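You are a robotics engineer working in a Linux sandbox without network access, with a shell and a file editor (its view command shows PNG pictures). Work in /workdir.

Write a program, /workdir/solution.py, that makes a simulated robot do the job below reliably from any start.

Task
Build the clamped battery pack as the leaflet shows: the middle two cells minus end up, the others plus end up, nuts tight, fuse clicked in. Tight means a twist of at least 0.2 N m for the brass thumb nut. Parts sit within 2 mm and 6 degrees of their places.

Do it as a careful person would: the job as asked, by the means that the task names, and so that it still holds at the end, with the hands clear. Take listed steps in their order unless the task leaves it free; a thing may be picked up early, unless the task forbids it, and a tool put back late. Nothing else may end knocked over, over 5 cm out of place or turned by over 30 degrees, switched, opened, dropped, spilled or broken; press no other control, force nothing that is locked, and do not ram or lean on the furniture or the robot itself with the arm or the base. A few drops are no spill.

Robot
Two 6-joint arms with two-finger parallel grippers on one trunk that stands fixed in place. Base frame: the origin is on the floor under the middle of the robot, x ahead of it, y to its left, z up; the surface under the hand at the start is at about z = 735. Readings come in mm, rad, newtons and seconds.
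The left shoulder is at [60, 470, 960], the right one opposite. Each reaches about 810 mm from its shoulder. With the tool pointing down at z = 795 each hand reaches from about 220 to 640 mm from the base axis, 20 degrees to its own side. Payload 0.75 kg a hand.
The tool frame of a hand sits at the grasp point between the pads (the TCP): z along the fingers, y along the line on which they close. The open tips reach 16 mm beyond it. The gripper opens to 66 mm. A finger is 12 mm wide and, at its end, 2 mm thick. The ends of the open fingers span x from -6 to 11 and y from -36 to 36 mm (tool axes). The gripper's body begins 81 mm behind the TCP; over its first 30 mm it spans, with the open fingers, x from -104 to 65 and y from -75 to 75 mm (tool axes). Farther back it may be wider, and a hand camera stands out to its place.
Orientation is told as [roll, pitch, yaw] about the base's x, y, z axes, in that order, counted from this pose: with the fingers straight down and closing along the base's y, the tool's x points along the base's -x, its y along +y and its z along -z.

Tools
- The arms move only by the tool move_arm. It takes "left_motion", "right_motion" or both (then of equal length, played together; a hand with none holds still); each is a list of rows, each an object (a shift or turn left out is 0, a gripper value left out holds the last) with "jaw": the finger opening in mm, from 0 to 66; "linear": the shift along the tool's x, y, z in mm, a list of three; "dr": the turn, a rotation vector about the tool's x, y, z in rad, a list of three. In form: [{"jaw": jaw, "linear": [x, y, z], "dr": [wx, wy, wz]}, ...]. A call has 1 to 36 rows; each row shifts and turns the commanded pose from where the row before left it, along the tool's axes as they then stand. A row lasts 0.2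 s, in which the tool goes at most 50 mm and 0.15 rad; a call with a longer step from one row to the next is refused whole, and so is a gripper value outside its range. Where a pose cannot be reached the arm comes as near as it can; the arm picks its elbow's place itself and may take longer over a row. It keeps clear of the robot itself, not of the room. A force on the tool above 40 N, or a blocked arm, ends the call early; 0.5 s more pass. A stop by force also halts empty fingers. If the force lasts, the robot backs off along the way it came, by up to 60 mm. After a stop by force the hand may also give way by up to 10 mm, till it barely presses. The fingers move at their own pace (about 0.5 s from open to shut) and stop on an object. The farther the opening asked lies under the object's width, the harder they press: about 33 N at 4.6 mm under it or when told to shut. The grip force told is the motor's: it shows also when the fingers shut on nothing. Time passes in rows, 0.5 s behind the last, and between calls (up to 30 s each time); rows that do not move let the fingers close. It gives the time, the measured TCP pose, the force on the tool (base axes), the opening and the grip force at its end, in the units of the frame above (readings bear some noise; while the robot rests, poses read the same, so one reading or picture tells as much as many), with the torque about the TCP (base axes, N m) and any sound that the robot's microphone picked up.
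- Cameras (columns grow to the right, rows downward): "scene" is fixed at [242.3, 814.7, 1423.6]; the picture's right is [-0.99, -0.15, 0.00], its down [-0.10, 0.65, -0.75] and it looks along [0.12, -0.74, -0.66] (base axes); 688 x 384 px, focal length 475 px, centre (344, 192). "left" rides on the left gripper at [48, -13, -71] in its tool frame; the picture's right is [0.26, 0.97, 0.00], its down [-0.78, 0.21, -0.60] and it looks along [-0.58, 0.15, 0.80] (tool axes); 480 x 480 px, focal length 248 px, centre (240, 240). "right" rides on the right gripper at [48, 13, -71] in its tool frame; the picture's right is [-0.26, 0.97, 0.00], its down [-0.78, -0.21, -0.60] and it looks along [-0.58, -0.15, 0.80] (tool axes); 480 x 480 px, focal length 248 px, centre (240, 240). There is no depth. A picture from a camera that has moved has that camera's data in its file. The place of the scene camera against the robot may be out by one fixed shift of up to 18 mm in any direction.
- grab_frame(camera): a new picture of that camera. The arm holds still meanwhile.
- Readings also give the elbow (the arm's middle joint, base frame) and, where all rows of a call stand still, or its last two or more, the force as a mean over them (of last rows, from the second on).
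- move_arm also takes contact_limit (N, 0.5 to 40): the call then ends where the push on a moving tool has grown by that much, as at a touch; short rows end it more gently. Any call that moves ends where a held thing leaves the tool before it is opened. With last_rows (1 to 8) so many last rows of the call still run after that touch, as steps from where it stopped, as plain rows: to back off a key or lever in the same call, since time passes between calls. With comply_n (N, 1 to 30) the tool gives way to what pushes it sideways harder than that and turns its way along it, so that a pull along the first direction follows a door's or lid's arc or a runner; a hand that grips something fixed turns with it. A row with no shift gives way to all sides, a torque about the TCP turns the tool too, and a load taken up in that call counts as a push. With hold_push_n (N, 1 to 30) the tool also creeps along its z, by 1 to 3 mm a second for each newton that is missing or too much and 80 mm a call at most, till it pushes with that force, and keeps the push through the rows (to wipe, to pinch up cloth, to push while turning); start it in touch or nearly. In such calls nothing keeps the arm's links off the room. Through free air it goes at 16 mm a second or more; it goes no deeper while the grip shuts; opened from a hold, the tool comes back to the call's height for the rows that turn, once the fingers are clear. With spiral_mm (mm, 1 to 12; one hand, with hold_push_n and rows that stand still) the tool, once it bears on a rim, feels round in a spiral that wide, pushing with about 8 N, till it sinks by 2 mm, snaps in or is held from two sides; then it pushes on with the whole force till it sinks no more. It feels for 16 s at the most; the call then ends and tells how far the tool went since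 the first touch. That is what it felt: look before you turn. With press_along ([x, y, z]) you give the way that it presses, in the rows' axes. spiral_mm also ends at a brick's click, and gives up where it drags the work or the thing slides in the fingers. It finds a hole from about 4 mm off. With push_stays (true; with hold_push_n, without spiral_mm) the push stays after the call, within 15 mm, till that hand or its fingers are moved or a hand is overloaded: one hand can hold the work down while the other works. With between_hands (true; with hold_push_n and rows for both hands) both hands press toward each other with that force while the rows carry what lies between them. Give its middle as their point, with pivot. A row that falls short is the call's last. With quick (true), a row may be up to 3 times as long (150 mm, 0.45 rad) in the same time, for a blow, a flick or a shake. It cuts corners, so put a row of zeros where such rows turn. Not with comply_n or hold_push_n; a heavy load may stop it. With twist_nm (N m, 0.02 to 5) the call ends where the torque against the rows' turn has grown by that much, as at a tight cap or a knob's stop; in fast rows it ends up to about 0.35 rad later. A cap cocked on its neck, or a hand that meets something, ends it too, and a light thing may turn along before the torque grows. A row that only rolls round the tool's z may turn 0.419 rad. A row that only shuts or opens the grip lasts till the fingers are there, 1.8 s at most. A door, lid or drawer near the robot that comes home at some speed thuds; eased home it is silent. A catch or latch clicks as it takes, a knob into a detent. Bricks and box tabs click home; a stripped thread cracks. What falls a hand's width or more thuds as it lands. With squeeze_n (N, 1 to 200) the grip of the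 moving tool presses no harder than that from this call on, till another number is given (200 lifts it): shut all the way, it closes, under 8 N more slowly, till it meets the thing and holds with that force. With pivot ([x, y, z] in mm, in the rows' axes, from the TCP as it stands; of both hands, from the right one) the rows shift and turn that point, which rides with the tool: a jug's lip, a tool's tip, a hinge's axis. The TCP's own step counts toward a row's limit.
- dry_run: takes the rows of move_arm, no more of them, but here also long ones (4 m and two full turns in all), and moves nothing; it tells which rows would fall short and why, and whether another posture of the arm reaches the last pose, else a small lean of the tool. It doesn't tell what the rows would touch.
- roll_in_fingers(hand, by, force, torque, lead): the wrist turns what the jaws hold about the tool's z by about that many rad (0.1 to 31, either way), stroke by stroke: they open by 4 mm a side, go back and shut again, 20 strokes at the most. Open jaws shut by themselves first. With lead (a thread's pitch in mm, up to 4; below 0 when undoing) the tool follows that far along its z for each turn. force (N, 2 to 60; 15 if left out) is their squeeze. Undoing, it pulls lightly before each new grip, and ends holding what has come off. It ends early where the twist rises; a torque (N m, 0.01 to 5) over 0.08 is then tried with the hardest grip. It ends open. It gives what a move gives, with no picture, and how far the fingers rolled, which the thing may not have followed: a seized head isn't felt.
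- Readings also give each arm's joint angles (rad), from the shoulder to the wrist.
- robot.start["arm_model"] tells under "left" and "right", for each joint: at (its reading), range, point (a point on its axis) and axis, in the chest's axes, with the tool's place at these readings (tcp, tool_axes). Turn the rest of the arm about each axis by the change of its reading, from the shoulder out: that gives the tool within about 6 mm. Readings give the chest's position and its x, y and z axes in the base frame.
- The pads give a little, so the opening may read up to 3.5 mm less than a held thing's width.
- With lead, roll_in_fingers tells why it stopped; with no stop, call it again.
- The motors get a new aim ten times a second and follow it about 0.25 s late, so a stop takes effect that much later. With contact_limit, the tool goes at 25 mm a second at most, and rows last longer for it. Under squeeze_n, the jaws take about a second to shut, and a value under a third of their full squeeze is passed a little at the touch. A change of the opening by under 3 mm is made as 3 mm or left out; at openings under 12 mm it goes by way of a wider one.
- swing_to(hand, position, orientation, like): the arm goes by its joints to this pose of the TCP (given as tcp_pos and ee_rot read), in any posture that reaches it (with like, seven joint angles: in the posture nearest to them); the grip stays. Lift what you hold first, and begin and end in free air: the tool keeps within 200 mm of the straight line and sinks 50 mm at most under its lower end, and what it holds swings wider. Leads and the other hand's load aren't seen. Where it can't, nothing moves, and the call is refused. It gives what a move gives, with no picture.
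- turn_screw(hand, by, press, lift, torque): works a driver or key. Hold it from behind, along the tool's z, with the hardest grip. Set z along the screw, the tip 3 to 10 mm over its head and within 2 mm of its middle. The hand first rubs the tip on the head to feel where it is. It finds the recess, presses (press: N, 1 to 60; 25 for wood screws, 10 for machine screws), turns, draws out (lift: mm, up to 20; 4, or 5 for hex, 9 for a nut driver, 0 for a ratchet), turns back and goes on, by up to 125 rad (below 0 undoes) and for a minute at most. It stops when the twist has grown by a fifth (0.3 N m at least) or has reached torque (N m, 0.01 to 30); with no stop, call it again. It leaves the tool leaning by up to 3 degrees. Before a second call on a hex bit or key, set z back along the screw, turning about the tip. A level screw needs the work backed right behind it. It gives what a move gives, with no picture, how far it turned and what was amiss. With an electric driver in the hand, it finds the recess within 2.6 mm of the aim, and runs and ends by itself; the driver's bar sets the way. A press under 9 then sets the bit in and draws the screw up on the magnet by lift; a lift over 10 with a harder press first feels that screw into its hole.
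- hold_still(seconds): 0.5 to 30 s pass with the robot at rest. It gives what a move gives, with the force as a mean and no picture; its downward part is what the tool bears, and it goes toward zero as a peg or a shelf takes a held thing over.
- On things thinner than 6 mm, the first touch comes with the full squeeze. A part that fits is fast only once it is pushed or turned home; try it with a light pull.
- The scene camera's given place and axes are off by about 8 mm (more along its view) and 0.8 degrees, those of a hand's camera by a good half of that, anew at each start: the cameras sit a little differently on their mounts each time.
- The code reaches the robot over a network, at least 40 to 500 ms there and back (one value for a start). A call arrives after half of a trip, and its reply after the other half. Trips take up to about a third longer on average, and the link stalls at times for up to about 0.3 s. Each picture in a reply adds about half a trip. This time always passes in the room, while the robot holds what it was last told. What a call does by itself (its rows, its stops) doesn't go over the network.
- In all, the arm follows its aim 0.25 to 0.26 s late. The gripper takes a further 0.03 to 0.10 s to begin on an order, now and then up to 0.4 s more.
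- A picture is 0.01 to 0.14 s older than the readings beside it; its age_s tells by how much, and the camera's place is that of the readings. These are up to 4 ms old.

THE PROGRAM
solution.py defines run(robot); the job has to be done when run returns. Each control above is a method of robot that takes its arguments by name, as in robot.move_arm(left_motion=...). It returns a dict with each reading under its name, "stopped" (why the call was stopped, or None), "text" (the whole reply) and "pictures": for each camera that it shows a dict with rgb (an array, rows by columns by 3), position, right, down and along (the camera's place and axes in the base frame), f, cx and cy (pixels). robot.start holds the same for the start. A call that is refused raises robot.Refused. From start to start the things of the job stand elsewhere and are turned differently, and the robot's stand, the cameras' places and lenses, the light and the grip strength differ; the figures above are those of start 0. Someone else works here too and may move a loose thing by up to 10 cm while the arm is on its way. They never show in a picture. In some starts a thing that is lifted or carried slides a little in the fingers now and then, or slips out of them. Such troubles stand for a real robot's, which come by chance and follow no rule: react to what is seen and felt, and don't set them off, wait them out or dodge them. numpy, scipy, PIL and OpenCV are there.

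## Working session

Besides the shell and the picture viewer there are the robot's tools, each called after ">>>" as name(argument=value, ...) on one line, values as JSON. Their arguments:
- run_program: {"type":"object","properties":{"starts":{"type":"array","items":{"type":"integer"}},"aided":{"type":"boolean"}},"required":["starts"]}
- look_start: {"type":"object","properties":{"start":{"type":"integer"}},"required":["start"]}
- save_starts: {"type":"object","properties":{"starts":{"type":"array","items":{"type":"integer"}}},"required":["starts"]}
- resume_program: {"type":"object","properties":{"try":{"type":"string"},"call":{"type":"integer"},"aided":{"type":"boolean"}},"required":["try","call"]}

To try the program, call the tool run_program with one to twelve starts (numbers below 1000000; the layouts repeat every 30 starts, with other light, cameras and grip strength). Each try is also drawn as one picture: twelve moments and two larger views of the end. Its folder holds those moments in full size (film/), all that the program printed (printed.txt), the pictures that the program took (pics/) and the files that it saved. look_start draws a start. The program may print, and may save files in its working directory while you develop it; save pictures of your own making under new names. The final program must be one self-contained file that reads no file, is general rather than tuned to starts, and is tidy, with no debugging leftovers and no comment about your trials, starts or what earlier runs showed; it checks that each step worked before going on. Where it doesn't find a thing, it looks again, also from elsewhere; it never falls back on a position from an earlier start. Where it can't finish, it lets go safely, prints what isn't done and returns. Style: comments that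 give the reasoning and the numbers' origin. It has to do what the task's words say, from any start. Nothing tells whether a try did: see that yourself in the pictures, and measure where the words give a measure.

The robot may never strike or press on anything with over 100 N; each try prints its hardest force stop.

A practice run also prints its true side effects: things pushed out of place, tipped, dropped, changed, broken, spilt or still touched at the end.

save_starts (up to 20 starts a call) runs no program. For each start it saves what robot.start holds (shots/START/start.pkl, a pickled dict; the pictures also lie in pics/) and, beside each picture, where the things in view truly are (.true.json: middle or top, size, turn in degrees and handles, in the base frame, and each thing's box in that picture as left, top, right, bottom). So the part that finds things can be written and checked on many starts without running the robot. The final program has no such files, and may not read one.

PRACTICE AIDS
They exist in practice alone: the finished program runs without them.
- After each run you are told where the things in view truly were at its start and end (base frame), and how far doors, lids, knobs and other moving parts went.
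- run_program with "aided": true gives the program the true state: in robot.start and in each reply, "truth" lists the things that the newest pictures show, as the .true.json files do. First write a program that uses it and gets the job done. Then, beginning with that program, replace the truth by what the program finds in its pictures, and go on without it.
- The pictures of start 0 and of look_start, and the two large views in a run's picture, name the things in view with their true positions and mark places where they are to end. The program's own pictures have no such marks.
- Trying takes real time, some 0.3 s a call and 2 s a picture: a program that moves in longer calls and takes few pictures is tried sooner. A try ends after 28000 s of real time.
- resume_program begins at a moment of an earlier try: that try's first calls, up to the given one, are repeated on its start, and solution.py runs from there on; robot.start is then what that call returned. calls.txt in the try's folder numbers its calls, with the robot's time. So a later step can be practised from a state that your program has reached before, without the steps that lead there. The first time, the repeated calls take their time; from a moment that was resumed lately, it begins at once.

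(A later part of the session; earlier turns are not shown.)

```bash
cd /workdir && cat src/c_shapes.py src/d_vision.py
```

```text
# ---------------------------------------------------------------------------
# Shapes.  Sizes were measured in close pictures of the parts.  In a part's own
# frame z counts from its underside and +x points to the pack's plus end.
# ---------------------------------------------------------------------------
class Shape:
    """Edges to look for, and the solids that the part is made of."""

    def __init__(self, name, ends=2):
        self.name = name
        self.ends = ends                   # 1: its two ends differ, 2: they are alike, 0: it is round
        self.edges = np.zeros((0, 13))     # point, tangent, normals of the two faces that meet, weight
        self.boxes, self.posts = [], []

    def add(self, points, tangent, face, other_face, weight):
        columns = [np.broadcast_to(c, points.shape) for c in (points, tangent, face, other_face)]
        self.edges = np.vstack([self.edges, np.c_[np.hstack(columns), np.full(len(points), weight)]])
        return self

    def line(self, start, end, face=Z, other_face=Z, weight=1.0, gap=2.5):
        way = np.subtract(end, start)
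        shares = np.linspace(0, 1, max(2, int(norm(way) / gap)) + 2)[1:-1, None]
        return self.add(start + shares * way, unit(way), face, other_face, weight)

    def rectangle(self, x, y, half_x, half_y, z, weight=1.0, gap=1.5):
        corners = [(x + i * half_x, y + j * half_y, z) for i, j in ((1, 1), (-1, 1), (-1, -1), (1, -1))]
        for k in range(4):
            self.line(corners[k - 1], corners[k], weight=weight, gap=gap)
        return self

    def ring(self, x, y, radius, z, weight=1.0, face=Z, wall=False):
        """A circle on a face, at a wall (`wall`), or where the two meet."""
        out = about(2, np.linspace(0, 2 * math.pi, max(12, int(2.5 * radius)), endpoint=False))[..., 0]
        return self.add(out * radius + (x, y, z), np.cross(Z, out), face, out if wall else face, weight)

    def box(self, half_x, half_y, low, high, corner=0.0, foot=0.3, gap=2.5, x=0.0):
        """A block.  Its foot counts little by default, as it lies in the block's own shadow."""
        for out, along, depth, length in ((X, Y, half_x, half_y), (Y, X, half_y, half_x)):
            for side in (out, -out):
                middle, reach = X * x + side * depth, along * (length - corner)
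                self.line(middle - reach + Z * high, middle + reach + Z * high, side, Z, 1.0, gap)
                self.line(middle - reach + Z * low, middle + reach + Z * low, side, -Z, foot, gap)
        for i, j in ((1, 1), (-1, 1), (-1, -1), (1, -1)) if not corner else ():
            upright = np.array([x + i * half_x, j * half_y, 0])
            self.line(upright + Z * low, upright + Z * high, i * X, j * Y, 0.7, gap)
        return self.solid((x - half_x, -half_y, low), (x + half_x, half_y, high))

    def solid(self, low, high):
        self.boxes.append(np.array([low, high], float))
        return self

    def post(self, x, y, radius, low, high, weight=1.0, foot=0.3, top=1.0):
        self.posts.append((x, y, radius, low, high, weight))
        return self.ring(x, y, radius, high, top, Z, True).ring(x, y, radius, low, foot, -Z, True)

    def samples(self, eye):
        """Points, tangents and weights of the edges that face an eye, with the posts' silhouettes."""
        edges = self.edges
        sight = unit(eye - edges[:, :3])
        facing = np.maximum((sight * edges[:, 6:9]).sum(1), (sight * edges[:, 9:12]).sum(1)) > 0.08
        parts = [edges[facing & (edges[:, 12] > 0)]]
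        for x, y, radius, low, high, weight in self.posts:
            away = eye[:2] - (x, y)
            half = math.acos(min(1, radius / norm(away)))
            for angle in math.atan2(away[1], away[0]) + np.array([half, -half]) if half > 0.3 else ():
                foot = np.array([x + radius * math.cos(angle), y + radius * math.sin(angle), 0])
                parts.append(Shape('').line(foot + Z * low, foot + Z * high, weight=weight).edges)
        edges = np.vstack(parts)
        broadside = norm(np.cross(edges[:, 3:6], unit(eye - edges[:, :3])), axis=1)     # seen end on, an edge says little
        return edges[:, :3], edges[:, 3:6], edges[:, 12] * broadside

    def hides(self, points, eye, grow=-0.4):
        """Which points the solids, grown by so much, hide from the eye."""
        ray = eye - points
        ray[np.abs(ray) < 1e-6] = 1e-6
        hidden = np.zeros(len(points), bool)
        for low, high in self.boxes:
            a, b = (low - grow - points) / ray, (high + grow - points) / ray
            hidden |= np.maximum(np.minimum(a, b).max(1), 0) < np.minimum(np.maximum(a, b).min(1), 1)
        for x, y, radius, low, high, _ in self.posts:
            off, square = points[:, :2] - (x, y), (ray[:, :2] ** 2).sum(1)
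            nearest = -(off * ray[:, :2]).sum(1) / square
            half = np.sqrt(np.maximum(nearest ** 2 - ((off ** 2).sum(1) - (radius + grow) ** 2) / square, 0))
            a, b = (low - grow - points[:, 2]) / ray[:, 2], (high + grow - points[:, 2]) / ray[:, 2]
            hidden |= (np.maximum(np.maximum(nearest - half, np.minimum(a, b)), 0)
                       < np.minimum(np.minimum(nearest + half, np.maximum(a, b)), 1))
        return hidden

    def skin(self):
        """Points about 3 mm apart on the solids, for working out clearances."""
        span = lambda low, high: np.linspace(low, high, int((high - low) / 3) + 2)
        parts = []
        for low, high in self.boxes:
            points = grid(*map(span, low, high))
            parts.append(points[((points == low) | (points == high))[:, :2].any(1) | (points[:, 2] == high[2])])
        for x, y, radius, low, high, _ in self.posts:
            angle, z = grid(span(0, 2 * math.pi * radius)[1:] / radius, span(low, high)).T
            parts.append(np.c_[x + radius * np.cos(angle), y + radius * np.sin(angle), z])
        return np.vstack(parts)

    def hulls(self):
        """The corners of each solid."""
        return [grid(*box.T) for box in self.boxes] + [
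            np.array([(x + i, y + j, z) for i, j in circle(radius) for z in (low, high)])
            for x, y, radius, low, high, _ in self.posts]

    def middle(self):
        return (self.skin.min(0) + self.skin.max(0)) / 2


ROD_X, ROD_TOP = 50.0, 102.0
SLOTS = [(x, y) for x in (-24.0, 0.0, 24.0) for y in (-12.0, 12.0)]


def slab(name, half_y, top, ends, divider=None):
    """One of the four big parts: 124 long with round corners, and perhaps two plate pockets in a 2 mm ridge."""
    shape = Shape(name, ends).box(62, half_y, 0, top, corner=5)
    if divider:
        ridge = top + 2
        shape.edges = shape.edges[(np.abs(shape.edges[:, 0]) > 42) | (shape.edges[:, 2] < 1)]
        for side in (1, -1):
            shape.line((-40, 28.1 * side, ridge), (40, 28.1 * side, ridge), Y * side, Z)
            shape.line((divider + 0.6 * side, -24, ridge), (divider + 0.6 * side, 24, ridge), weight=0.5)
            shape.solid((-41, 26.1 * side - 2, top), (41, 26.1 * side + 2, ridge))
            shape.solid((38.4 * side - 2.6, -28, top), (38.4 * side + 2.6, 28, ridge))
        shape.rectangle(0, 0, 35.7, 24.1, ridge, 0.3, 2.5)
    return shape


def bored(shape, top, rod_hole, cell_hole=None):
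    for x in (-ROD_X, ROD_X):
        shape.ring(x, 0, rod_hole, top)
    for x, y in SLOTS if cell_hole else ():
        shape.ring(x, y, cell_hole, top)
    return shape


def labelled(shape):
    """The red plus label and the black minus label."""
    return shape.rectangle(51, -19, 8, 5, 8).rectangle(-51, -19, 8, 5, 8)


def with_rods(shape):
    for x in (-ROD_X, ROD_X):
        shape.post(x, 0, 2.85, 8, 99.7, weight=0.6, foot=0, top=0.5).solid((x - 1, -1, 99), (x + 1, 1, ROD_TOP))
    return shape


BASE = with_rods(labelled(slab('base', 29, 8, 1, divider=-12)))
LOWER = bored(slab('lower frame', 28, 12, 2), 12, 4.1, 10)
UPPER = bored(slab('upper frame', 28, 7, 1, divider=12), 7, 3.5, 9.5)
TERMINAL = bored(labelled(slab('terminal plate', 28, 8, 1)), 8, 3.5)
TERMINAL.box(17, 7, 8, 19, foot=1, gap=1.5).rectangle(0, 0, 11.2, 2, 19, 0.5)      # the fuse holder and its slot
TERMINAL.post(24, 18.5, 4.3, 8, 15, top=0.3).post(-24, 18.5, 4.3, 8, 15, top=0.3)
NARROW = Shape('narrow plate').box(10.5, 23, 0, 4, corner=2, foot=0.5, gap=2)
WIDE = Shape('wide plate').box(22.5, 23, 0, 4, corner=2, foot=0.5, gap=2)
CELL = Shape('cell', 0).post(0, 0, 9, 0.5, 64.5, weight=0.6, top=0)
CELL.ring(0, 0, 8.1, 64.5, 2.0).ring(0, 0, 7.5, 0.5, 2.0, -Z)                        # the bright caps; z points to plus
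SLEEVE = Shape('sleeve', 0).post(0, 0, 8, 0, 46).ring(0, 0, 3.3, 46).ring(0, 0, 3.3, 0, face=-Z)
NUT = Shape('nut', 0).post(0, 0, 12.4, 5, 14, foot=0.6).ring(0, 0, 2.7, 14, 2.0)
NUT.post(0, 0, 7, 0, 5, weight=0.2, foot=0, top=0)
FUSE = Shape('fuse').box(14.3, 4.35, 10, 30, foot=0.7, gap=1.5)
FUSE.box(4.1, 0.5, 0, 10, foot=1, gap=1.5, x=6).box(4.1, 0.5, 0, 10, foot=1, gap=1.5, x=-6)
RODS = with_rods(Shape('rods'))
SLABS = BASE, LOWER, UPPER, TERMINAL
COUNTS = {BASE: 1, LOWER: 1, UPPER: 1, TERMINAL: 1, WIDE: 2, NARROW: 2, CELL: 6, SLEEVE: 2, NUT: 2, FUSE: 1}


class Stance:
    """A way that a part can rest on the bench, and the pattern of colour that it then shows."""

    def __init__(self, shape, rests, pattern, usual=True):
        self.shape, self.rests = shape, rests      # its possible poses in the pattern's frame
        self.pattern = pattern                     # (colour, height, points, weight); weight below 0: not this colour
        self.usual = usual                         # False: only after a fall
        self.round = shape.ends == 0 and rests[0][2, 2] > 0.5


def oblong(colour, half_x, half_y, z):
    def rim(grow):
        corners = np.array([(1, 1), (-1, 1), (-1, -1), (1, -1), (1, 1)]) * (half_x + grow, half_y + grow)
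        return np.vstack([np.linspace(a, b, 11)[1::2] for a, b in zip(corners, corners[1:])])
    return [(colour, z, rim(-2.5), 0.5), (colour, z, rim(3), -0.5)]


def circle(radius):
    return about(2, np.linspace(0, 2 * math.pi, 12, endpoint=False))[:, :2, 0] * radius


def washer(colour, radius, z):
    return [(colour, z, circle(0.68 * radius), 0.5), (colour, z, circle(0.5), -0.25),
            (colour, z, circle(radius + 3), -0.25)]


def standing_cell(floor, in_block):
    """A bright cap over a purple side, with or without the block's grey round it."""
    return [('white', floor + 65, circle(4.5), 0.3), ('white', floor + 65, circle(9.5), -0.2),
            *(('purple', floor + z, np.zeros((1, 2)), 0.1) for z in (24, 32, 40)),
            ('grey', BLOCK_TOP, circle(14), 0.2 if in_block else -0.2)]


def lying(length, radius):
    """A thing on its side, its middle over the origin, pointing either way along x."""
    return [pose(Z * radius, rot(Z * turn) @ rot(Y * 90 * DEG) @ rot(Z * 90 * DEG)) @ pose(-Z * length / 2)
            for turn in (0, math.pi)]


EITHER_WAY = [pose(), flat(0, 0, 0, math.pi)]
END_OVER_END = pose(Z * 65, rot(X * math.pi))                # of a cell
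LOOKALIKE = {BASE: EITHER_WAY[1], UPPER: EITHER_WAY[1], TERMINAL: EITHER_WAY[1], CELL: END_OVER_END,
             WIDE: flat(0, 0, 0, 90 * DEG)}
RACK, BLOCK_FLOOR, BLOCK_TOP, FUSE_STAND = 12, 4, 20, 6      # how high the rack, cell block and stand carry their parts
WELL = Shape('cell block').solid((-21, -21, 0), (21, 21, BLOCK_TOP))
STANCES = [
    Stance(UPPER, EITHER_WAY, oblong('orange', 62, 28, 7)),
    Stance(LOWER, [pose()], oblong('grey', 62, 28, 12)),
    Stance(BASE, EITHER_WAY, oblong('grey', 62, 29, 8)),
    Stance(TERMINAL, EITHER_WAY, oblong('grey', 62, 28, 8)),
    *(Stance(plate, [pose(Z * z)], oblong('orange', half, 23, z + 4))
      for plate, half in ((WIDE, 22.5), (NARROW, 10.5)) for z in (RACK, 0)),
    Stance(CELL, [pose(Z * BLOCK_FLOOR), pose(Z * BLOCK_FLOOR) @ END_OVER_END], standing_cell(BLOCK_FLOOR, True)),
    Stance(CELL, [pose(), END_OVER_END], standing_cell(0, False)),
    Stance(CELL, lying(65, 9)[:1], oblong('purple', 29, 9, 9), usual=False),
    Stance(SLEEVE, [pose()], washer('white', 8, 46)),
    Stance(SLEEVE, lying(46, 8)[:1], oblong('white', 23, 8, 8), usual=False),
    Stance(NUT, [pose()], washer('yellow', 12.4, 14)),
    Stance(FUSE, [pose(Z * FUSE_STAND)], oblong('yellow', 14.5, 4.5, FUSE_STAND + 30)),
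    Stance(FUSE, lying(40, 4.5), oblong('yellow', 10, 14.5, 9)),
]


def finger_edges(jaw):
    """The fingers' edges that their own camera sees against the bench, in the hand frame."""
    shape = Shape('fingers')
    for side in (1, -1):
        for start, end, weight, gap in (((4.8, 0, 0), (-4.9, 0, 0), 1, 1),
                                        ((-4.9, 0, 0), (-26.7, 6.05, -60.7), 1, 2),
                                        ((4.8, 2.03, 0), (12.7, 19.1, -39), 1, 1.5),
                                        ((-2, 2, -19.5), (-21, 7.4, -71.7), 0.5, 2)):
            shape.line(*(np.add(p, Y * jaw / 2) * (1, side, 1) for p in (start, end)), X, -Z, weight, gap)
    return shape


def finger_hulls(jaw):
    """Corners of the convex pieces of both fingers: tapered blade, knuckle and carriage."""
    pieces = [[(x, y, 0) for x in (-4.9, 4.8) for y in (0, 2)]
              + [(x, y, z) for x, z in ((16.1, -55.7), (-28.5, -65.7)) for y in (5, 26.5)],
              [(x, y, z) for x, z in ((16.1, -54.7), (26, -62), (26.5, -71), (20, -85), (-33.5, -85), (-33.5, -70),
                                      (-26.5, -60.7)) for y in (5, 27)]]
    return [(np.array(piece) + Y * jaw / 2) * (1, side, 1) for piece in pieces for side in (1, -1)]


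# ---------------------------------------------------------------------------
# Vision.  A part is found by its colour and outline, then its edges are
# fitted to the picture to a fraction of a pixel.
# ---------------------------------------------------------------------------
SIGHT_RANGE = 470.0       # farther off, a pixel covers 2 mm and the small parts blur
MAP_PITCH = 2.0
MAP = np.stack(np.meshgrid(*(np.arange(*span, MAP_PITCH) for span in BENCH), indexing='ij'), -1)


class Fit:
    """A shape's pose in a camera's frame, and what the picture alone says about it."""

    def __init__(self, view, place, slope, misfit, share, shown):
        self.arm, self.joints, self.place = view.arm, view.joints, place
        self.share = share       # of the edges that should show, so many were found
        self.shown = shown       # of all edges that face the camera, so many are not hidden
        self.merit = share - np.abs(misfit).mean() / 2
        basis, self.root = np.linalg.qr(slope)
        self.offset = basis.T @ misfit

    def misfit(self, place):
        """Six numbers, in standard deviations, for how badly another pose would match the picture."""
        return self.root @ unstep(inv(self.place) @ place) - self.offset

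    @property
    def pose(self):
        return self.arm.camera_at(self.joints, self.arm.errors) @ self.place


class View:
    """One picture of a hand camera."""
< truncated lines 288-345 >
...     peak = (rise[:, 1:-1] >= rise[:, :-2]) & (rise[:, 1:-1] > rise[:, 2:])
        score = peak * np.sqrt(rise[:, 1:-1]) * np.exp(-0.7 * (offsets / reach) ** 2)
        rows, best = np.arange(len(pixels)), score.argmax(1)
        before, top, after = (rise[rows, best + k] for k in range(3))
        found = score[rows, best] > 0
        return found * (offsets[best] + 0.25 * (before - after) / np.minimum(before - 2 * top + after, -1e-6)), found * top

    def fit(self, shape, guess, prior, blockers=(), reaches=(4, 3, 2, 2)):
        """Move a shape from a guess (camera frame) till its edges lie on the picture's.  None if too little shows."""
        place = guess
        for reach in reaches:
            points, pixels, normals, weights = self.outline(shape, place, blockers)
            if len(points) < 10:
                return None
            offsets, contrast = self.seek_edges(pixels, normals, reach)
            goals = (pixels * normals).sum(1) + offsets
            for turn in range(4):
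                seen = carry(place, points)
                misfit = goals - (self.pixels(seen) * normals).sum(1)
                slope = np.c_[normals, -(normals * seen[:, :2]).sum(1) / seen[:, 2]] * self.focal / seen[:, 2:]
                slope = slope @ place[:3, :3]
                # Faint edges and outliers count less.  Neighbours err alike, hence all of 0.8 px a sample.
                trust = np.sqrt(weights / (1 + 25 / (contrast ** 2 + 1e-9)) / (1 + (4 * misfit / reach) ** 2)) / 0.8
                slope = np.c_[slope, np.cross(points, slope)] * trust[:, None]
                if turn < 3:
                    place = place @ step(np.linalg.solve(slope.T @ slope + prior, slope.T @ (misfit * trust)
                                                         - prior @ unstep(inv(guess) @ place)))
        found = weights @ ((np.abs(misfit) < 1) & (contrast > 4))
        whole = shape.samples(inv(place)[:3, 3])[2].sum()
        return Fit(self, place, slope, misfit * trust, found / weights.sum(), weights.sum() / whole)

    def grain(self):
        """Direction of the edge at each pixel, as cosine and sine of twice its angle; fades where there is none."""
        image = cv2.GaussianBlur(self.image, (0, 0), 1.0)
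        across, down = cv2.Sobel(image, -1, 1, 0) / 8, cv2.Sobel(image, -1, 0, 1) / 8
        xx, yy, xy = (across ** 2).sum(2), (down ** 2).sum(2), (across * down).sum(2)
        return np.dstack([xx - yy, 2 * xy]) / (xx + yy + 6)[..., None] * (1 - self.covered[..., None])

    def match(self, shape, places):
        """For many nearby poses (camera frame): how well the picture's edges run along the shape's."""
        points, _, normals, weights = self.outline(shape, places[len(places) // 2])
        if len(points) < 10:
            return np.zeros(len(places))
        wanted = np.c_[normals[:, 0] ** 2 - normals[:, 1] ** 2, 2 * normals.prod(1)] * (weights / weights.sum())[:, None]
        return np.concatenate([(self.sample(self.grain, part, points) * wanted).sum((1, 2))
                               for part in np.array_split(places, len(places) // 4000 + 1)])

    def sample(self, image, places, points):
        seen = points @ np.swapaxes(places[:, :3, :3], 1, 2) + places[:, None, :3, 3]
        return cv2.remap(image, self.pixels(seen).astype('f4'), None, cv2.INTER_LINEAR)

    def sight(self, shape, guess, span, sink=1.0, lean=0.005, blockers=()):
        """Fit a thing that rests within `span` mm of a pose (base frame).

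        Its height and tilt are taken as known to `sink` mm and `lean` rad.
        """
        camera, middle = inv(self.camera), carry(guess, shape.middle)
        still = shape.ends == 0 and abs(guess[2, 2]) > 0.9
        across = np.linspace(-span, span, 13)
        turns = [0] if still else np.linspace(-1, 1, 7) * min(0.2, span / norm(shape.middle - shape.skin, axis=1).max())
        tries = grid(across, across, sink * np.array([-1.5, 0, 1.5] if sink > 3 else [0]), turns)
        places = camera @ pose(tries[:, :3] + middle, about(2, tries[:, 3])) @ pose(-middle) @ guess
        return self.refine(shape, self.camera @ places[self.match(shape, places).argmax()],
                           spread((span, span, sink), (lean, lean, 0.1)), blockers,
                           (6, 4, 3, 2, 2) if sink > 3 else (3, 2, 2))

    def refine(self, shape, guess, prior, blockers, reaches=(3, 2, 2)):
        """Fit a thing from a close guess.  The guess, its prior and the blockers are in the base frame."""
        camera, axes = inv(self.camera), np.kron(np.eye(2), guess[:3, :3])
        return self.fit(shape, camera @ guess, axes.T @ prior @ axes, [(other, camera @ at) for other, at in blockers], reaches)

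    def sight_held(self, shape, grip, blockers=()):
        """Fit the thing in the fingers.  Between flat pads it can only shift and turn in their plane."""
        hand = inv(self.camera) @ self.arm.hand_at(self.joints)
        x, z, turn = grid(np.linspace(-6, 6, 9), np.linspace(-6, 9, 11), np.linspace(-0.28, 0.28, 15)).T
        places = hand @ pose(np.c_[x, 0 * x, z], about(1, turn)) @ grip
        # Where the picture leaves it open, the thing has most likely not moved.
        place = places[(self.match(shape, places) - 0.005 * np.hypot(x, z) - 0.2 * np.abs(turn)).argmax()]
        slope = jacobian(lambda six: unstep(grip @ step(six) @ inv(grip)), np.zeros(6))[1]
        return self.fit(shape, place, slope.T @ spread((2, 0.3, 1.5), (0.008, 0.04, 0.008)) @ slope,
                        [(other, inv(self.camera) @ at) for other, at in blockers])

    def tint(self):
        """Log of red over green, of blue over green, and of brightness, each against the bench's wood."""
        red, green, blue = np.moveaxis(np.log(self.smooth + 4) - self.arm.wood, -1, 0)
        return red - green, blue - green, (red + green + blue) / 3

    def colour(self, name):
        """1 where a pixel has this colour, -1 where not.  Limits lie between the parts' measured tints."""
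        if not self.colours:
            red, blue, bright = self.tint
            glare = self.smooth[..., 0] > 246        # on copper and brass, red saturates first
            self.colours = {'wood': (np.abs(red) < 0.075) & (np.abs(blue) < 0.11) & (bright > -0.8),
                            'grey': (blue > 0.13) & (blue < 0.42) & (red < -0.03),
                            'white': (blue > 0.06) & (blue < 0.42) & (red < 0.03) & (bright > -0.35),
                            'purple': blue > 0.48,
                            'orange': (red > 0.13) & (blue < 0) | glare & (blue < 0.12),
                            'yellow': (blue < -0.2) & (red < 0.22) | glare & (red < 0)}
        return (2 * self.colours[name].astype('f4') - 1) * (1 - self.covered)

    def overhead(self, image, z):
        """An image of this picture laid on the MAP, as if all in it lay so high over the bench."""
        (left, front), size = MAP[0, 0], MAP.shape[1::-1]
        plane = inv(self.camera)[:3] @ [[0, MAP_PITCH, left], [MAP_PITCH, 0, front], [0, 0, TABLE + z], [0, 0, 1]]
        lens = np.c_[np.eye(3, 2) * self.focal, [*self.centre, 1]]
        eye, along = self.camera[:3, 3], self.camera[:3, 2]
        x, y, z = MAP[:, :1, 0] - eye[0], MAP[:1, :, 1] - eye[1], TABLE - eye[2]
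        near = (x ** 2 + z ** 2 < SIGHT_RANGE ** 2 - y ** 2) & (x * along[0] + z * along[2] > 30 - y * along[1])
        return cv2.warpPerspective(image, lens @ plane, size, flags=cv2.INTER_LINEAR | cv2.WARP_INVERSE_MAP) * near

    def bare(self):
        """Where on the MAP this picture shows bare bench: the colour of wood, and no edges near."""
        shade = cv2.GaussianBlur(self.tint[2], (0, 0), 1.0)
        rough = np.hypot(cv2.Sobel(shade, -1, 1, 0), cv2.Sobel(shade, -1, 0, 1)) / 8 > 0.035
        plain = (self.colour('wood') > 0) & ~rough
        return self.overhead(cv2.erode(plain.astype('f4'), np.ones((5, 5))), 0) > 0.9

    def clear_of(self, things):
        """1 where the picture shows none of these things, else 0."""
        clear = np.ones(self.covered.shape, 'u1')
        for thing in things:
            for corners in thing.shape.hulls:
                seen = carry(inv(self.camera) @ thing.pose, corners)
                if seen[:, 2].min() > 10:
                    cv2.fillConvexPoly(clear, self.hull(seen), 0)
        return clear

    def candidates(self, stance, known):
        """Poses on the bench where a stance's pattern of colour shows, the best first."""
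        clear = self.clear_of(known)
        layers = [(self.overhead(self.colour(name) * clear, z), points, weight)
                  for name, z, points, weight in stance.pattern]
        scores, yaws = np.zeros((2, *MAP.shape[:2]))
        for yaw in [0] if stance.round else np.arange(0, math.pi, (5 if stance.shape in SLABS else 10) * DEG):
            score = 0
            for layer, points, weight in layers:
                cells = np.round(points @ rot(Z * yaw)[:2, :2].T / MAP_PITCH).astype(int)
                half = np.abs(cells).max()
                padded, (rows, columns) = np.pad(layer, half), layer.shape
                score = score + sum(padded[i:i + rows, j:j + columns] for i, j in cells + half) * (weight / len(cells))
            yaws[score > scores] = yaw
            scores = np.maximum(score, scores)
        found = []
        while len(found) < 8 and scores.max() > 0.4:
            best = np.unravel_index(scores.argmax(), scores.shape)
            found.append(flat(*MAP[best], TABLE, yaws[best]))
            scores[norm(MAP - MAP[best], axis=2) < (40 if stance.shape in SLABS else 14)] = 0
        return found

    def polarity(self, at, blockers):
        """Above 0 where a cell at this pose has its black band at the minus end, below 0 where at the other."""
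        place = inv(self.camera) @ at
        eye = inv(place)[:3, 3]
        facing = math.atan2(eye[1], eye[0]) + np.linspace(-0.8, 0.8, 9)
        votes = 0
        for z, way in ((3.5, -1), (61.5, 1)):
            points = np.c_[9 * np.cos(facing), 9 * np.sin(facing), np.full(9, z)]
            seen = carry(place, points)
            keep = self.shows(self.pixels(seen))
            for other, where in blockers:
                keep &= ~other.hides(carry(inv(where) @ at, points), inv(where)[:3] @ self.camera[:, 3], 1)
            wide = min(4, 6 * self.focal * norm(eye[:2]) / norm(seen[4]) ** 2)       # the band, in pixels
            votes += way * wide * keep @ self.sample(self.colour('purple'), place[None], points)[0] / 9
        return votes

    def likeness(self, stance, at):
        """How well the picture shows a stance's pattern at this pose: 1 is perfect."""
        place = (inv(self.camera) @ at)[None]
        return sum(weight * self.sample(self.colour(name), place, np.insert(points, 2, z, axis=1)).mean()
                   for name, z, points, weight in stance.pattern)


def find_mount(views, sign):
    """The camera's pose in the hand frame, from the fingers at several openings."""
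    along, right = unit(np.array([-0.578, 0.152 * sign, 0.802])), np.array([0.256 * sign, 0.967, 0])   # from the task
    right = unit(right - along * (along @ right))
    told = inv(pose((48, -13 * sign, -71), np.c_[right, np.cross(along, right), along])) @ TCP_TO_HAND
    hand = told
    for span in (17, 2):
        places = hand @ pose(grid(*[np.linspace(-span, span, 21)] * 3))
        hand = places[sum(view.match(finger_edges(view.jaw), places) for view in views).argmax()]
    fits = [view.fit(finger_edges(view.jaw), hand, spread(5, 0.05)) for view in views]
    if min(fit.share if fit else 0 for fit in fits) < 0.5:
        raise Trouble('the fingers do not show clearly')
    # The mount's turn is told to about a third of a degree, its place only to several mm.
    misfit = lambda six: np.concatenate([unstep(inv(told) @ hand @ step(six)) / np.repeat([6, 0.006], 3)]
                                        + [fit.misfit(hand @ step(six)) for fit in fits])
    off, slope = jacobian(misfit, np.zeros(6))
    return inv(hand @ step(-np.linalg.lstsq(slope, off, rcond=None)[0]))


def find_wood(views):
    """The bench's colour in one camera: most of what it sees of the middle of the bench is bare wood."""
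    samples = []
    for view in views:
        seen = carry(inv(view.camera), grid(np.arange(280, 620, 10), np.arange(0, 350, 10), [TABLE]))
        column, row = view.pixels(seen)[view.shows(view.pixels(seen)) & (seen[:, 2] > 10)].round().astype(int).T
        samples.append(view.smooth[row, column])
    return np.median(np.log(np.vstack(samples) + 4), 0)


def calibrate(arms, stays):
    """Fit the arms' errors to all sightings.

    A stay is a thing with the fits made while it stood untouched.  It stands
    level at a known height, so only its place and turn on the bench are free.
    """
    fits = [fit for stay in stays for fit in stay.fits]
    owner = np.array([k for k, stay in enumerate(stays) for _ in stay.fits])
    camera = np.array([arms.index(fit.arm) for fit in fits])
    joints, roots, offsets, undo = (np.array(list(map(get, fits))) for get in (
        lambda f: f.joints, lambda f: f.root, lambda f: f.offset, lambda f: inv(f.place)))

    def misfits(error, move):
        cameras = np.zeros((len(fits), 4, 4))
        for k, arm in enumerate(arms):
            cameras[camera == k] = arm.camera_at(joints[camera == k], arm.errors + error)
        poses = np.array([stay.pose for stay in stays])
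        poses = pose(poses[:, :3, 3] + (*move[:2], 0), rot(Z * move[2]) @ poses[:, :3, :3])
        return (roots @ unstep(undo @ inv(cameras) @ poses[owner])[..., None])[..., 0] - offsets

    count = len(ERROR_SPREAD)
    for _ in range(5):
        off, slope = jacobian(lambda v: misfits(v[:count], v[count:]).ravel(), np.zeros(count + 3))
        off, slope = off.reshape(-1, 6), slope.reshape(len(fits), 6, -1)
        badness = (off ** 2).sum(1)
        trust = 1 / np.sqrt(1 + badness / max(12, 2 * np.median(badness)))      # a wrong match must not count
        full = np.zeros((len(fits), 6, 2 * count + 3 * len(stays)))
        for row, part, k, j in zip(full, slope, camera, owner):
            row[:, k * count:(k + 1) * count], row[:, 2 * count + 3 * j:][:, :3] = part[:, :count], part[:, count:]
        full = (full * trust[:, None, None]).reshape(6 * len(fits), -1)
        hold = np.r_[ERROR_SPREAD, ERROR_SPREAD, np.tile([50, 50, 0.1], len(stays))] ** -2.0
        known = np.r_[arms[0].errors, arms[1].errors, np.zeros(3 * len(stays))]
        change = -np.linalg.solve(full.T @ full + np.diag(hold), full.T @ (off * trust[:, None]).ravel() + hold * known)
        for k, arm in enumerate(arms):
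            arm.errors = arm.errors + change[k * count:(k + 1) * count]
        for stay, (x, y, yaw) in zip(stays, change[2 * count:].reshape(-1, 3)):
            stay.pose = pose(stay.pose[:3, 3] + (x, y, 0), rot(Z * yaw) @ stay.pose[:3, :3])
    return badness
```

```bash
cd /workdir && sed -n 25,95p src/d_vision.py; cat src/e_world.py
```

```text
        return self.root @ unstep(inv(self.place) @ place) - self.offset

    @property
    def pose(self):
        return self.arm.camera_at(self.joints, self.arm.errors) @ self.place


class View:
    """One picture of a hand camera."""

    def __init__(self, picture, arm):
        self.rgb, self.focal = picture['rgb'], picture['f']
        self.centre = np.array([picture['cx'], picture['cy']]) - 0.5
        self.arm, self.joints, self.jaw = arm, arm.joints, arm.jaw
        self.smooth = cv2.GaussianBlur(self.rgb.astype('f4'), (0, 0), 0.6)
        # Brightness and two colour differences: copper on wood differs in colour more than in brightness.
        self.image = cv2.transform(self.smooth, np.array([[.33, .34, .33], [1, -1, 0], [.4, .4, -.8]], 'f4'))
        self.covered, self.colours = np.zeros(self.rgb.shape[:2], 'u1'), {}
        for corners in finger_hulls(self.jaw) if arm.mount is not None else ():
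            self.cover(carry(inv(arm.mount), corners), 3)

    @property
    def camera(self):
        return self.arm.camera_at(self.joints, self.arm.errors)

    def cover(self, points, margin):
        """Leave out what a convex thing with these corners (camera frame) covers."""
        cv2.fillConvexPoly(self.covered, self.hull(points), 1)
        cv2.polylines(self.covered, [self.hull(points)], True, 1, 2 * margin)

    def hull(self, points):
        return cv2.convexHull(np.clip(self.pixels(points), -3000, 3000).round().astype('i4'))

    def pixels(self, points):
        return points[..., :2] / np.maximum(points[..., 2:], 1) * self.focal + self.centre

    def shows(self, pixels):
        inside = ((pixels > 3) & (pixels < np.array(self.covered.shape[::-1]) - 4)).all(-1)
        column, row = np.moveaxis(np.where(inside[..., None], pixels + 0.5, 0).astype(int), -1, 0)
        return inside & (self.covered[row, column] == 0)

    def faces(self, point):
        seen = carry(inv(self.camera), point)
        return norm(seen) < SIGHT_RANGE and np.abs(seen[:2]).max() < seen[2] * 1.1

    def outline(self, shape, place, blockers=()):
        """The edge samples that should show: points, pixels, normals in the picture, and weights."""
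        eye = inv(place)[:3, 3]
        points, tangents, weights = shape.samples(eye)
        seen = carry(place, points)
        pixels = self.pixels(seen)
        keep = self.shows(pixels) & (seen[:, 2] > 10) & ~shape.hides(points, eye)
        for other, at in blockers:
            keep &= ~other.hides(carry(inv(at), seen), inv(at)[:3, 3], 0.3)
        along = unit(self.pixels(carry(place, points + 0.1 * tangents)) - pixels)
        return points[keep], pixels[keep], along[keep, ::-1] * (1, -1), weights[keep]

    def seek_edges(self, pixels, normals, reach):
        """Offset and contrast of the most likely edge within `reach` pixels along each normal."""
        offsets = np.arange(-2 * reach - 3, 2 * reach + 4) * 0.5
        profile = 0
        for aside in (-1, 0, 1):
            at = (pixels + normals[:, ::-1] * (aside, -aside))[:, None] + normals[:, None] * offsets[:, None]
            profile = profile + cv2.remap(self.image, at.astype('f4'), None, cv2.INTER_CUBIC,
                                          borderMode=cv2.BORDER_REPLICATE) / 3
        rise, offsets = norm(profile[:, 2:] - profile[:, :-2], axis=2), offsets[2:-2]
        peak = (rise[:, 1:-1] >= rise[:, :-2]) & (rise[:, 1:-1] > rise[:, 2:])
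        score = peak * np.sqrt(rise[:, 1:-1]) * np.exp(-0.7 * (offsets / reach) ** 2)
        rows, best = np.arange(len(pixels)), score.argmax(1)
        before, top, after = (rise[rows, best + k] for k in range(3))
        found = score[rows, best] > 0


# ---------------------------------------------------------------------------
# What is on the bench.
# ---------------------------------------------------------------------------
class Thing:
    def __init__(self, shape, at):
        self.shape, self.pose = shape, at
        self.fits = []           # the sightings since it was last touched
        self.grip = None         # its pose in the hand frame, while it is held
        self.seat = None         # its pose in the pack, once it is built in

    @property
    def middle(self):
        return carry(self.pose, self.shape.middle)

    @property
    def skin(self):
        return carry(self.pose, self.shape.skin)

    @property
    def underside(self):
        """How high over the bench its lowest point is."""
        return self.skin[:, 2].min() - TABLE

    def footprint(self):
        """The part of the MAP under it."""
        corners = (self.skin[:, 1::-1] - MAP[0, 0, ::-1]) / MAP_PITCH
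        return cv2.fillConvexPoly(np.zeros(MAP.shape[:2], 'u1'), cv2.convexHull(corners.round().astype('i4')), 1) > 0


def good(fit, share=0.8, shown=0.4):
    return fit is not None and fit.share > share and fit.shown > shown


def best_of(fits):
    return max((fit for fit in fits if fit), key=lambda fit: fit.merit, default=None)


def distance_to(region):
    """For each cell of the MAP, how far off the nearest cell of a region is."""
    return cv2.distanceTransform((~region).astype('u1'), cv2.DIST_L2, 5) * MAP_PITCH


def levelled(at, like):
    """A measured pose, with the height and tilt of the pose that it is known to resemble."""
    return pose((*at[:2, 3], like[2, 3]), rot(Z * yaw_of(at @ inv(like))) @ like[:3, :3])


class World:
    """The parts that have been found, and the lie of the bench round them."""

    def __init__(self, arms):
        self.arms, self.things = arms, []
        self.stays = []                              # things, each with its sightings at one place
        self.bare = np.zeros(MAP.shape[:2], bool)    # where there is nothing but the bench and loose parts
        self.relief = np.zeros((0, 3))               # points on top of whatever else there is

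    def all(self, shape):
        return [thing for thing in self.things if thing.shape is shape]

    def missing(self):
        return [shape for shape, count in COUNTS.items() if len(self.all(shape)) < count]

    def touch(self, thing):
        """The thing may be moved from now on, so later sightings do not go with the earlier ones."""
        if thing in self.stays:
            stay = self.stays[self.stays.index(thing)] = Thing(thing.shape, thing.pose)
            stay.fits, thing.fits = thing.fits, []

    def calibrate(self):
        if any(stay.fits for stay in self.stays):
            calibrate(self.arms, [stay for stay in self.stays if stay.fits])

    def blockers(self, but, at):
        """What may hide a thing at this pose: the other things near it, and the block round a cell."""
        near = [(thing.shape, thing.pose) for thing in self.things
                if thing is not but and norm(thing.middle[:2] - at[:2, 3]) < 150]
        if but.shape is CELL and abs(carry(at, CELL.middle)[2] - TABLE - BLOCK_FLOOR - CELL.middle[2]) < 2:
            near.append((WELL, flat(*at[:2, 3], TABLE)))
        return near

    def sight(self, view, thing, span, sink=1.0, lean=0.005):
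        return view.sight(thing.shape, thing.pose, span, sink, lean, self.blockers(thing, thing.pose))

    def find_bearings(self, views):
        """Calibrate roughly on the four big parts, which can be told even from a camera that is 6 degrees out."""
        stays = []
        for stance in STANCES[:len(SLABS)]:
            fits = {view: best_of(view.sight(stance.shape, at @ rest, 10, sink=10, lean=0.05)
                                  for at in view.candidates(stance, [])[:3] for rest in stance.rests) for view in views}
            fits = {view: fit for view, fit in fits.items() if good(fit, 0.85, 0.6)}
            if fits:
                first = best_of(fits.values()).pose
                stays.append(Thing(stance.shape, flat(*first[:2, 3], TABLE, yaw_of(first))))
                for view, fit in fits.items():
                    if stance.shape.ends == 2 and fit.pose[:3, 0] @ first[:3, 0] < 0:
                        fit = view.fit(stance.shape, fit.place @ EITHER_WAY[1], spread(5, 0.05))
                    stays[-1].fits.append(fit)
        if stays:
            calibrate(self.arms, stays)
        return stays

    def discover(self, shape, views, usual=True):
        """Add the things of this shape that the pictures show, the most convincing first."""
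        trials = []
        for stance in STANCES:
            for view in views if stance.shape is shape and stance.usual == usual else ():
                for at in view.candidates(stance, self.things):
                    if any(stance is other and norm(at[:2, 3] - spot) < 6 for _, other, spot, _ in trials):
                        continue
                    fits = {self.sight(view, Thing(shape, at @ rest), 6): rest for rest in stance.rests}
                    fit = best_of(fits)
                    if good(fit, 0.72, 0.3):
                        thing = Thing(shape, levelled(fit.pose, at @ fits[fit]))
                        at = thing.pose @ inv(fits[fit])
                        self.orient(thing, views)
                        trials.append((self.weigh(thing, stance, at, views), stance, at[:2, 3], thing))
        before = len(self.things)
        for weight, _, _, thing in sorted(trials, key=lambda trial: -trial[0]):
            if weight > 0.25 and shape in self.missing() and not self.overlaps(thing):
                self.things.append(thing)
                self.stays.append(thing)
        if len(self.things) > before and shape in self.missing():       # the new ones explain what they hide
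            self.discover(shape, views, usual)

    def weigh(self, thing, stance, at, views):
        """The evidence for a thing.  A true part has its edges and colours in every picture that shows its place."""
        total = 0
        for view in views:
            fit = self.sight(view, thing, 3) if view.faces(thing.middle) else None
            if fit and fit.shown > 0.3:
                likeness = view.likeness(stance, fit.pose @ inv(thing.pose) @ at) / fit.shown ** 0.5
                total += fit.shown * (2 * (fit.share - 0.8) + max(likeness - 0.45, -0.35))      # glare spoils colours
                if good(fit):
                    thing.fits.append(fit)
        return total

    def overlaps(self, thing):
        inner = distance_to(~thing.footprint()) > 3
        return any((inner & other.footprint()).any() for other in self.things if other.grip is None)

    def orient(self, thing, views):
        """Some parts look much the same when turned.  Tells whether the pictures speak for the turned pose, and takes it."""
        if thing.shape not in LOOKALIKE:
            return False
        turned, votes = thing.pose @ LOOKALIKE[thing.shape], 0
        blockers = self.blockers(thing, thing.pose)
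        for view in views:
            fits = [view.sight(thing.shape, at, 3, blockers=blockers) for at in (thing.pose, turned) if view.faces(thing.middle)]
            if fits and all(good(fit, 0.5, 0.3) for fit in fits):
                votes += (view.polarity(fits[0].pose, blockers) if thing.shape is CELL
                          else fits[0].shown * (fits[0].merit - fits[1].merit))
        if votes < 0:
            thing.pose, thing.fits = turned, []
        return votes < 0

    def chart(self, views):
        """Map the bare bench.  All else is taken to rise from its edge as steeply as the leaflet, 4 in 1."""
        self.bare |= np.any([view.bare() for view in views], 0)
        # The leaflet stands at the back, and the tallest of the other things are bottles of 88 mm.
        tallest = np.select([MAP[..., 0] < 250, MAP[..., 0] < 600], [0.0, 90.0], 300.0)
        for thing in self.things:
            near = distance_to(thing.footprint())
            if thing.underside < 2:
                self.bare |= near < 12               # its shadow, and the bench that it hides
            else:
                tallest[near < 30] = BLOCK_TOP if thing.shape is not WIDE and thing.shape is not NARROW else RACK
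        self.relief = np.dstack([MAP, np.minimum(4 * distance_to(self.bare) - 16, tallest)])[::4, ::4].reshape(-1, 3)
        self.relief = self.relief[self.relief[:, 2] > 0] + Z * TABLE

    def solids(self, but):
        """Points on all things but this one."""
        return np.vstack([thing.skin for thing in self.things if thing is not but] + [np.zeros((0, 3))])

    def spots(self, thing, rest, margin):
        """Poses in which a thing could be set down, resting so, with this much bare bench round it."""
        taken = np.any([~self.bare] + [other.footprint() for other in self.things if other is not thing], 0)
        free = distance_to(taken | (MAP[..., 0] < 245))
        any_way = thing.shape.ends == 0 and abs(rest[2, 2]) > 0.5
        x, y, yaw = grid(np.arange(265, 560, 12), np.arange(-220, 400, 12), [0] if any_way else np.arange(16) * math.pi / 8).T
        spots = pose(np.c_[x, y, 0 * x + TABLE], about(2, yaw)) @ rest
        for point in thing.shape.skin[::len(thing.shape.skin) // 150 + 1]:
            cells = ((spots[:, :2, :3] @ point + spots[:, :2, 3] - MAP[0, 0]) / MAP_PITCH).round().astype(int)
            spots = spots[free[cells[:, 0], cells[:, 1]] > margin]
        return spots
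```

```bash
cd /workdir && cat src/f_plan.py
```

```text
# ---------------------------------------------------------------------------
# Planning: which hand takes a thing, how, and by what way.
# Costs have no unit.  For scale, leaning the hand by 20 degrees costs 1.
# ---------------------------------------------------------------------------
LEANS = np.array([0, 10, 18, 26, 34, 41, 47]) * DEG
STEEP_LEANS = np.r_[LEANS, np.array([54, 70, 90]) * DEG]       # for what may be found lying on its side
PICK_PLAY, PLACE_PLAY = 10.0, 5.0      # how much wider than a thing the fingers are opened
HOVER = 45.0                           # from this far back a thing is looked at before it is taken
RELAY_COST = 7.0                       # of setting a thing down to take it anew
# The rest of the hand in its own frame, as measured in pictures of it: rail, camera, stalk, housing and wrist.
HAND_BOXES = np.array([[(-31.3, -77, -116), (11.7, 77, -84.7)], [(40, -25, -108), (62, -3, -86)],
                       [(10, -20, -105), (50, 8, -97)], [(-110, -21, -149), (-68, 21, -103)],
                       [(-70, -35, -260), (35, 35, -116)]])
BLADE, KNUCKLE = (np.unique(ConvexHull(corners).equations.round(6), axis=0) for corners in finger_hulls(0)[::2])
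HAND_CORNERS = np.vstack([grid(*box.T) for box in HAND_BOXES])


class Grips:
    """The ways to hold a shape.  `hands[i, k]` is the hand's pose in its frame; k runs over its symmetries."""

    def __init__(self, shape, *pinches):
        rows = [row for pinch in pinches for row in pinch]
        turns = {1: 1, 2: 2, 0: 16}[shape.ends]
        symmetries = pose(axes=about(2, np.arange(turns) * 2 * math.pi / turns))
        if shape is SLEEVE:
            symmetries = np.vstack([symmetries, symmetries @ pose(Z * 46, rot(X * math.pi))])
        hands, self.widths, self.costs, self.leans = map(np.array, zip(*rows))
        self.hands = symmetries @ hands[:, None]
        if shape in (NARROW, WIDE):      # leaning fingers get only a corner onto 4 mm of copper
            self.costs += 2 * (self.leans / (20 * DEG)) ** 2
        # A nut has to be held square to be screwed on, and a frame held by its holes cannot be built in.
        self.builds = (self.leans == 0) if shape is NUT else self.costs < 2


def pinch(point, width, yaws=(0,), floor=0.0, cost=0.0, past=4.0, leans=LEANS, frame=pose()):
    """Grips that close across y (turned by a yaw) at a point, leaning either way about the line of closing.

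    The tips reach `past` the point, but their corners, 4.9 mm to each side, stay above `floor`.
    """
    for yaw, lean in grid(np.array(yaws) * DEG, np.r_[leans, -leans[1:]]):
        hand = pose(point, rot(Z * yaw) @ rot(Y * lean) @ POINT_DOWN) @ pose(Z * past)
        hand[2, 3] = max(hand[2, 3], floor + 4.9 * abs(math.sin(lean)))
        yield frame @ hand, width, cost, lean


def across(width, floor, yaws=(0,), shifts=(0, -9, 9, -26, 26)):
    """Pinches of a flat part's sides; off its middle, it is more apt to tip in the fingers."""
    return [pinch((x, 0, floor), width, yaws, floor, abs(x) / 20) for x in shifts]


GRIPS = {shape: Grips(shape, *pinches) for shape, pinches in {
    BASE: [pinch((x, 0, 86), 5.8, range(0, 360, 30)) for x in (-ROD_X, ROD_X)],
    NARROW: across(46, 1.1, shifts=[0]),
    WIDE: across(46, 1.1, shifts=[0, -8, 8]),
    LOWER: across(56, 3.5) + [pinch((12, 12, 10), 6, (90, 270), cost=2)],
    UPPER: across(56, 2.2, (0, 180)) + [pinch((-12, 12, 6), 7.7, (90, 270), 2.2, cost=2)],
    TERMINAL: across(56, 2.2, (0, 180)) + [pinch((0, 0, 14), 14, (0, 180), 10.5, 0.3),
                                           pinch((0, 0, 14), 34, (90, 270), 10.5, 0.6)],
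    CELL: [pinch((0, 0, 59), 18, leans=STEEP_LEANS, frame=frame) for frame in (pose(), END_OVER_END)],
    SLEEVE: [pinch((0, 0, 36), 16, leans=STEEP_LEANS)],
    # The wrist rolls about the TCP, so that and not the middle of the fingertips goes over the nut's axis.
    NUT: [pinch((-TCP_TO_HAND[0, 3], 0, 9), 24.8, floor=5)],
    FUSE: [pinch((0, 0, 22), 8.7), pinch((0, 0, 19), 28.6, [90], cost=0.3, past=0, leans=STEEP_LEANS)],
}.items()}


def opening(width, play=PICK_PLAY):
    return min(WIDEST, width + play)


def room(arm, hand, jaw, points, blades=True):
    """How far the points are from the hand, at least.  Its bulky parts are taken 3 mm larger."""
    points = carry(inv(hand), points) * (1, arm.sign, 1)      # the right hand mirrors the left
    points = points[(points[:, 2] < 30) & (np.abs(points[:, :2] + (25, 0)) < 115).all(1)]
    gaps = [np.maximum(low - points, points - high).max(1) - 3 for low, high in HAND_BOXES]
    points[:, 1] = np.abs(points[:, 1]) - jaw / 2
    gaps += [(points @ piece[:, :3].T + piece[:, 3]).max(1) for piece in (KNUCKLE, BLADE)[:1 + blades]]
    return np.min(gaps, initial=30.0)


def strain(arm, hands):
    """Cost of the arm's posture for hand poses; infinite where it cannot be had, or not held over the bench."""
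    _, _, elbow, forearm, _, roll = np.moveaxis(arm.joints_for(hands), -1, 0)
    lean = np.arccos(np.clip(-hands[..., 2, 2], -1, 1))
    cost = (lean / (20 * DEG)) ** 2 / 2 + (np.maximum(0.75 - elbow, 0) / 0.3) ** 2 + forearm ** 2 / 2 + roll ** 2 / 20
    lowest = (hands[..., 2, :3] @ HAND_CORNERS[1::2].T).min(-1) + hands[..., 2, 3]
    level = np.abs(hands[..., 2, 1]) < 0.1       # both fingertips at one height
    return np.where(arm.reaches(hands, 0.015) & (lowest > TABLE + 8) & (lean < 60 * DEG) & level, cost, np.inf)


def ease(arm, shape, at, rise=0.0):
    """Cost of every grip of a thing at a pose (or at many), where it must also be able to `rise`."""
    hands = at[..., None, None, :, :] @ GRIPS[shape].hands
    cost = strain(arm, hands)
    return np.where(arm.reaches(pose(Z * rise) @ hands), cost, np.inf) if rise else cost


def carrying_cost(arms, shape, start, end, rise=None):
    """By reach alone, the least cost of taking a thing between poses.  With a `rise`, it is built in at the end."""
    grips = GRIPS[shape]
    cost = grips.costs if rise is None else np.where(grips.builds, grips.costs, np.inf)
    return np.min([(ease(arm, shape, start).min(-1) + ease(arm, shape, end, rise).min(-1) + cost).min(-1)
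                   for arm in arms], 0)


class Move:
    """A plan: the arm, its hand's pose in the thing's frame, and the thing's first and last pose in the fingers."""

    def __init__(self, cost, arm=None, grip=None, width=None, start=None, end=None):
        self.cost, self.arm, self.grip, self.width, self.start, self.end = cost, arm, grip, width, start, end


def plan_move(world, thing, start, end, rise=None):
    """The best way to take a thing from one pose to another in one go, or None."""
    grips, solids = GRIPS[thing.shape], world.solids(thing)

    def best_turn(arm, row, at, costs, play):
        jaw, best = opening(grips.widths[row], play), (np.inf, None)
        near, rough = (points[norm(points[:, :2] - at[:2, 3], axis=1) < 260] for points in (solids, world.relief))
        for turn in np.argsort(costs):
            if costs[turn] >= best[0]:
                break
            grip = grips.hands[row, turn]
            hand = at @ grip
            gap, doubt = (room(arm, hand, jaw, points[points[:, 2] > hand[2, 3] + 1.5]) for points in (near, rough))
            gap = min(gap, room(arm, grip, jaw, thing.shape.skin, blades=False) + 4)
            # A light part may be brushed by a fingertip.  The relief is a guess, so it forbids nothing.
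            cost = costs[turn] + 6 * math.exp(-gap / 3) + 4 * math.exp(-doubt / 12) if gap > -2 else np.inf
            best = min(best, (cost, grip), key=lambda pair: pair[0])
        return best

    options = []
    for arm in world.arms:
        picks, places = ease(arm, thing.shape, start), ease(arm, thing.shape, end, rise)
        options += [(picks[row].min() + places[row].min() + cost, arm, row, picks[row], places[row])
                    for row, cost in enumerate(grips.costs) if rise is None or grips.builds[row]]
    best = Move(np.inf)
    for least, arm, row, picks, places in sorted(options, key=lambda option: option[0]):
        if least < best.cost:
            first, grip = best_turn(arm, row, start, picks, PICK_PLAY)
            second, last_grip = best_turn(arm, row, end, places, PLACE_PLAY)
            if first + second + grips.costs[row] < best.cost:
                best = Move(first + second + grips.costs[row], arm, grip, grips.widths[row], start,
                            end @ last_grip @ inv(grip))
    return best if best.arm else None


def plan_relay(world, thing, end, rise, skew=0.0):
    """The best way to a free spot from which the thing can be built in, or None.

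    With a skew the fingers come turned by that much, and turn the thing as they close on it.
    """
    shape, start = thing.shape, pose(thing.middle, rot(Z * skew)) @ pose(-thing.middle) @ thing.pose
    spots = np.vstack([world.spots(thing, rest, 16) for stance in STANCES for rest in stance.rests
                       if stance.shape is shape and carry(rest, shape.skin)[:, 2].min() < 1])
    spots = spots[np.linspace(0, len(spots) - 1, min(len(spots), 900)).astype(int)]
    tall = np.vstack([world.solids(thing), world.relief])
    tall = tall[tall[:, 2] > TABLE + 40][::5, :2]
    costs = (carrying_cost(world.arms, shape, start, spots) + carrying_cost(world.arms, shape, spots, end, rise)
             + norm(spots[:, :2, 3] - start[:2, 3], axis=1) / 400
             + [6 * np.exp(-norm(tall - spot[:2, 3], axis=1).min() / 40) for spot in spots])
    moves = []
    for k in np.argsort(costs)[:160:4]:
        if costs[k] + RELAY_COST + len(moves) / 2 >= min((move.cost for move in moves), default=np.inf):
            break
        move = plan_move(world, thing, start, spots[k])
        onward = move and plan_move(world, thing, spots[k], end, rise)
        if onward:
            move.cost += onward.cost + RELAY_COST
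            moves.append(move)
    return min(moves, key=lambda move: move.cost, default=None)


def drawn_in(arm, hand, least=0.0):
    """The hand pose moved toward its shoulder by so much, and further till it can be reached."""
    inward = np.append(unit((shoulder(arm.sign) - hand[:3, 3])[:2]), 0)
    hands = pose(np.arange(least, 250, 5)[:, None] * inward) @ hand
    return hands[arm.reaches(hands).argmax()]


def sweep(joints):
    """Rows of joint angles through these waypoints, easing in and out of each."""
    rows = []
    for a, b in zip(joints, joints[1:]):
        # At the fastest, 0.13 rad a row, and 0.075 rad (about 40 mm) for the three joints that carry the hand.
        count = int(np.max(np.abs(b - a) / np.repeat([0.075, 0.13], 3)) * math.pi / 2) + 2
        if np.abs(b - a).max() > 1e-3:
            rows += list(a + (b - a) * (1 - np.cos(np.linspace(0, math.pi, count + 1)[1:, None])) / 2)
    return np.array(rows or joints[-1:])


def route(world, arm, goal):
    """Rows of joint angles to a hand pose: up, across with room to spare, and down."""
    points = np.vstack([world.solids(arm.held)[::2], world.relief])
    load = carry(arm.held.grip, np.vstack(arm.held.shape.hulls)) if arm.held else np.zeros((1, 3))
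    low, high = load.min(0), load.max(0)
    best = np.inf, None
    for rise, pull in grid(np.arange(0, 200, 20), [0, 50, 110]):
        cost = rise / 40 + pull / 50
        if cost >= best[0]:
            continue
        level = min(arm.hand[2, 3], goal[2, 3]) + rise
        first, last = (pose(Z * max(0, level - end[2, 3])) @ end for end in (arm.hand, goal))
        ways = arm.joints_for(np.array([drawn_in(arm, first), drawn_in(arm, first, pull),
                                        drawn_in(arm, last, pull), drawn_in(arm, last)]))
        for hand in arm.hand_at(sweep(ways)[::2]):
            near = points[norm(points[:, :2] - hand[:2, 3], axis=1) < 240]
            seen = carry(inv(hand), near)
            gap = min(room(arm, hand, max(arm.jaw, 20), near), carry(hand, load)[:, 2].min() - TABLE - BLOCK_TOP,
                      np.maximum(low - seen, seen - high).max(1).min(initial=30))
            cost += max(0, 24 - gap) ** 2 / 40      # in motion the hand strays by 10 mm and more
        if cost < best[0]:
            best = cost, ways
    first, last = arm.hand_at(best[1][[0, -1]])
    return np.vstack([arm.straight(arm.hand, first, 20), sweep(best[1]), arm.straight(last, goal, 20)])


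def plan_site(world, base, steps):
    """The move that brings the base to where the job is easiest, or None if it does best where it is."""
    spots = world.spots(base, pose(), 18)
    stretch = sum(norm(spots[:, :2, 3] - shoulder(arm.sign)[:2], axis=1) ** 4 for arm in world.arms)
    spots = np.vstack([base.pose[None], spots[np.argsort(stretch)[:400:2]]])
    costs, loose = np.r_[0, np.full(len(spots) - 1, RELAY_COST)], list(world.things)
    for task in steps:
        thing = next(thing for thing in loose if task.takes(thing))
        loose.remove(thing)
        seats = spots @ task.seat
        builds = np.where(GRIPS[task.shape].builds, GRIPS[task.shape].costs, np.inf)
        onward = np.min([(ease(arm, task.shape, seats, task.rise).min(-1) + builds).min(-1) for arm in world.arms], 0)
        costs += np.minimum(carrying_cost(world.arms, task.shape, thing.pose, seats, task.rise), onward + RELAY_COST + 2)
    for k in np.argsort(costs)[:40]:
        move = plan_move(world, base, base.pose, spots[k]) if k else None
        if move or not k:
            return move
```

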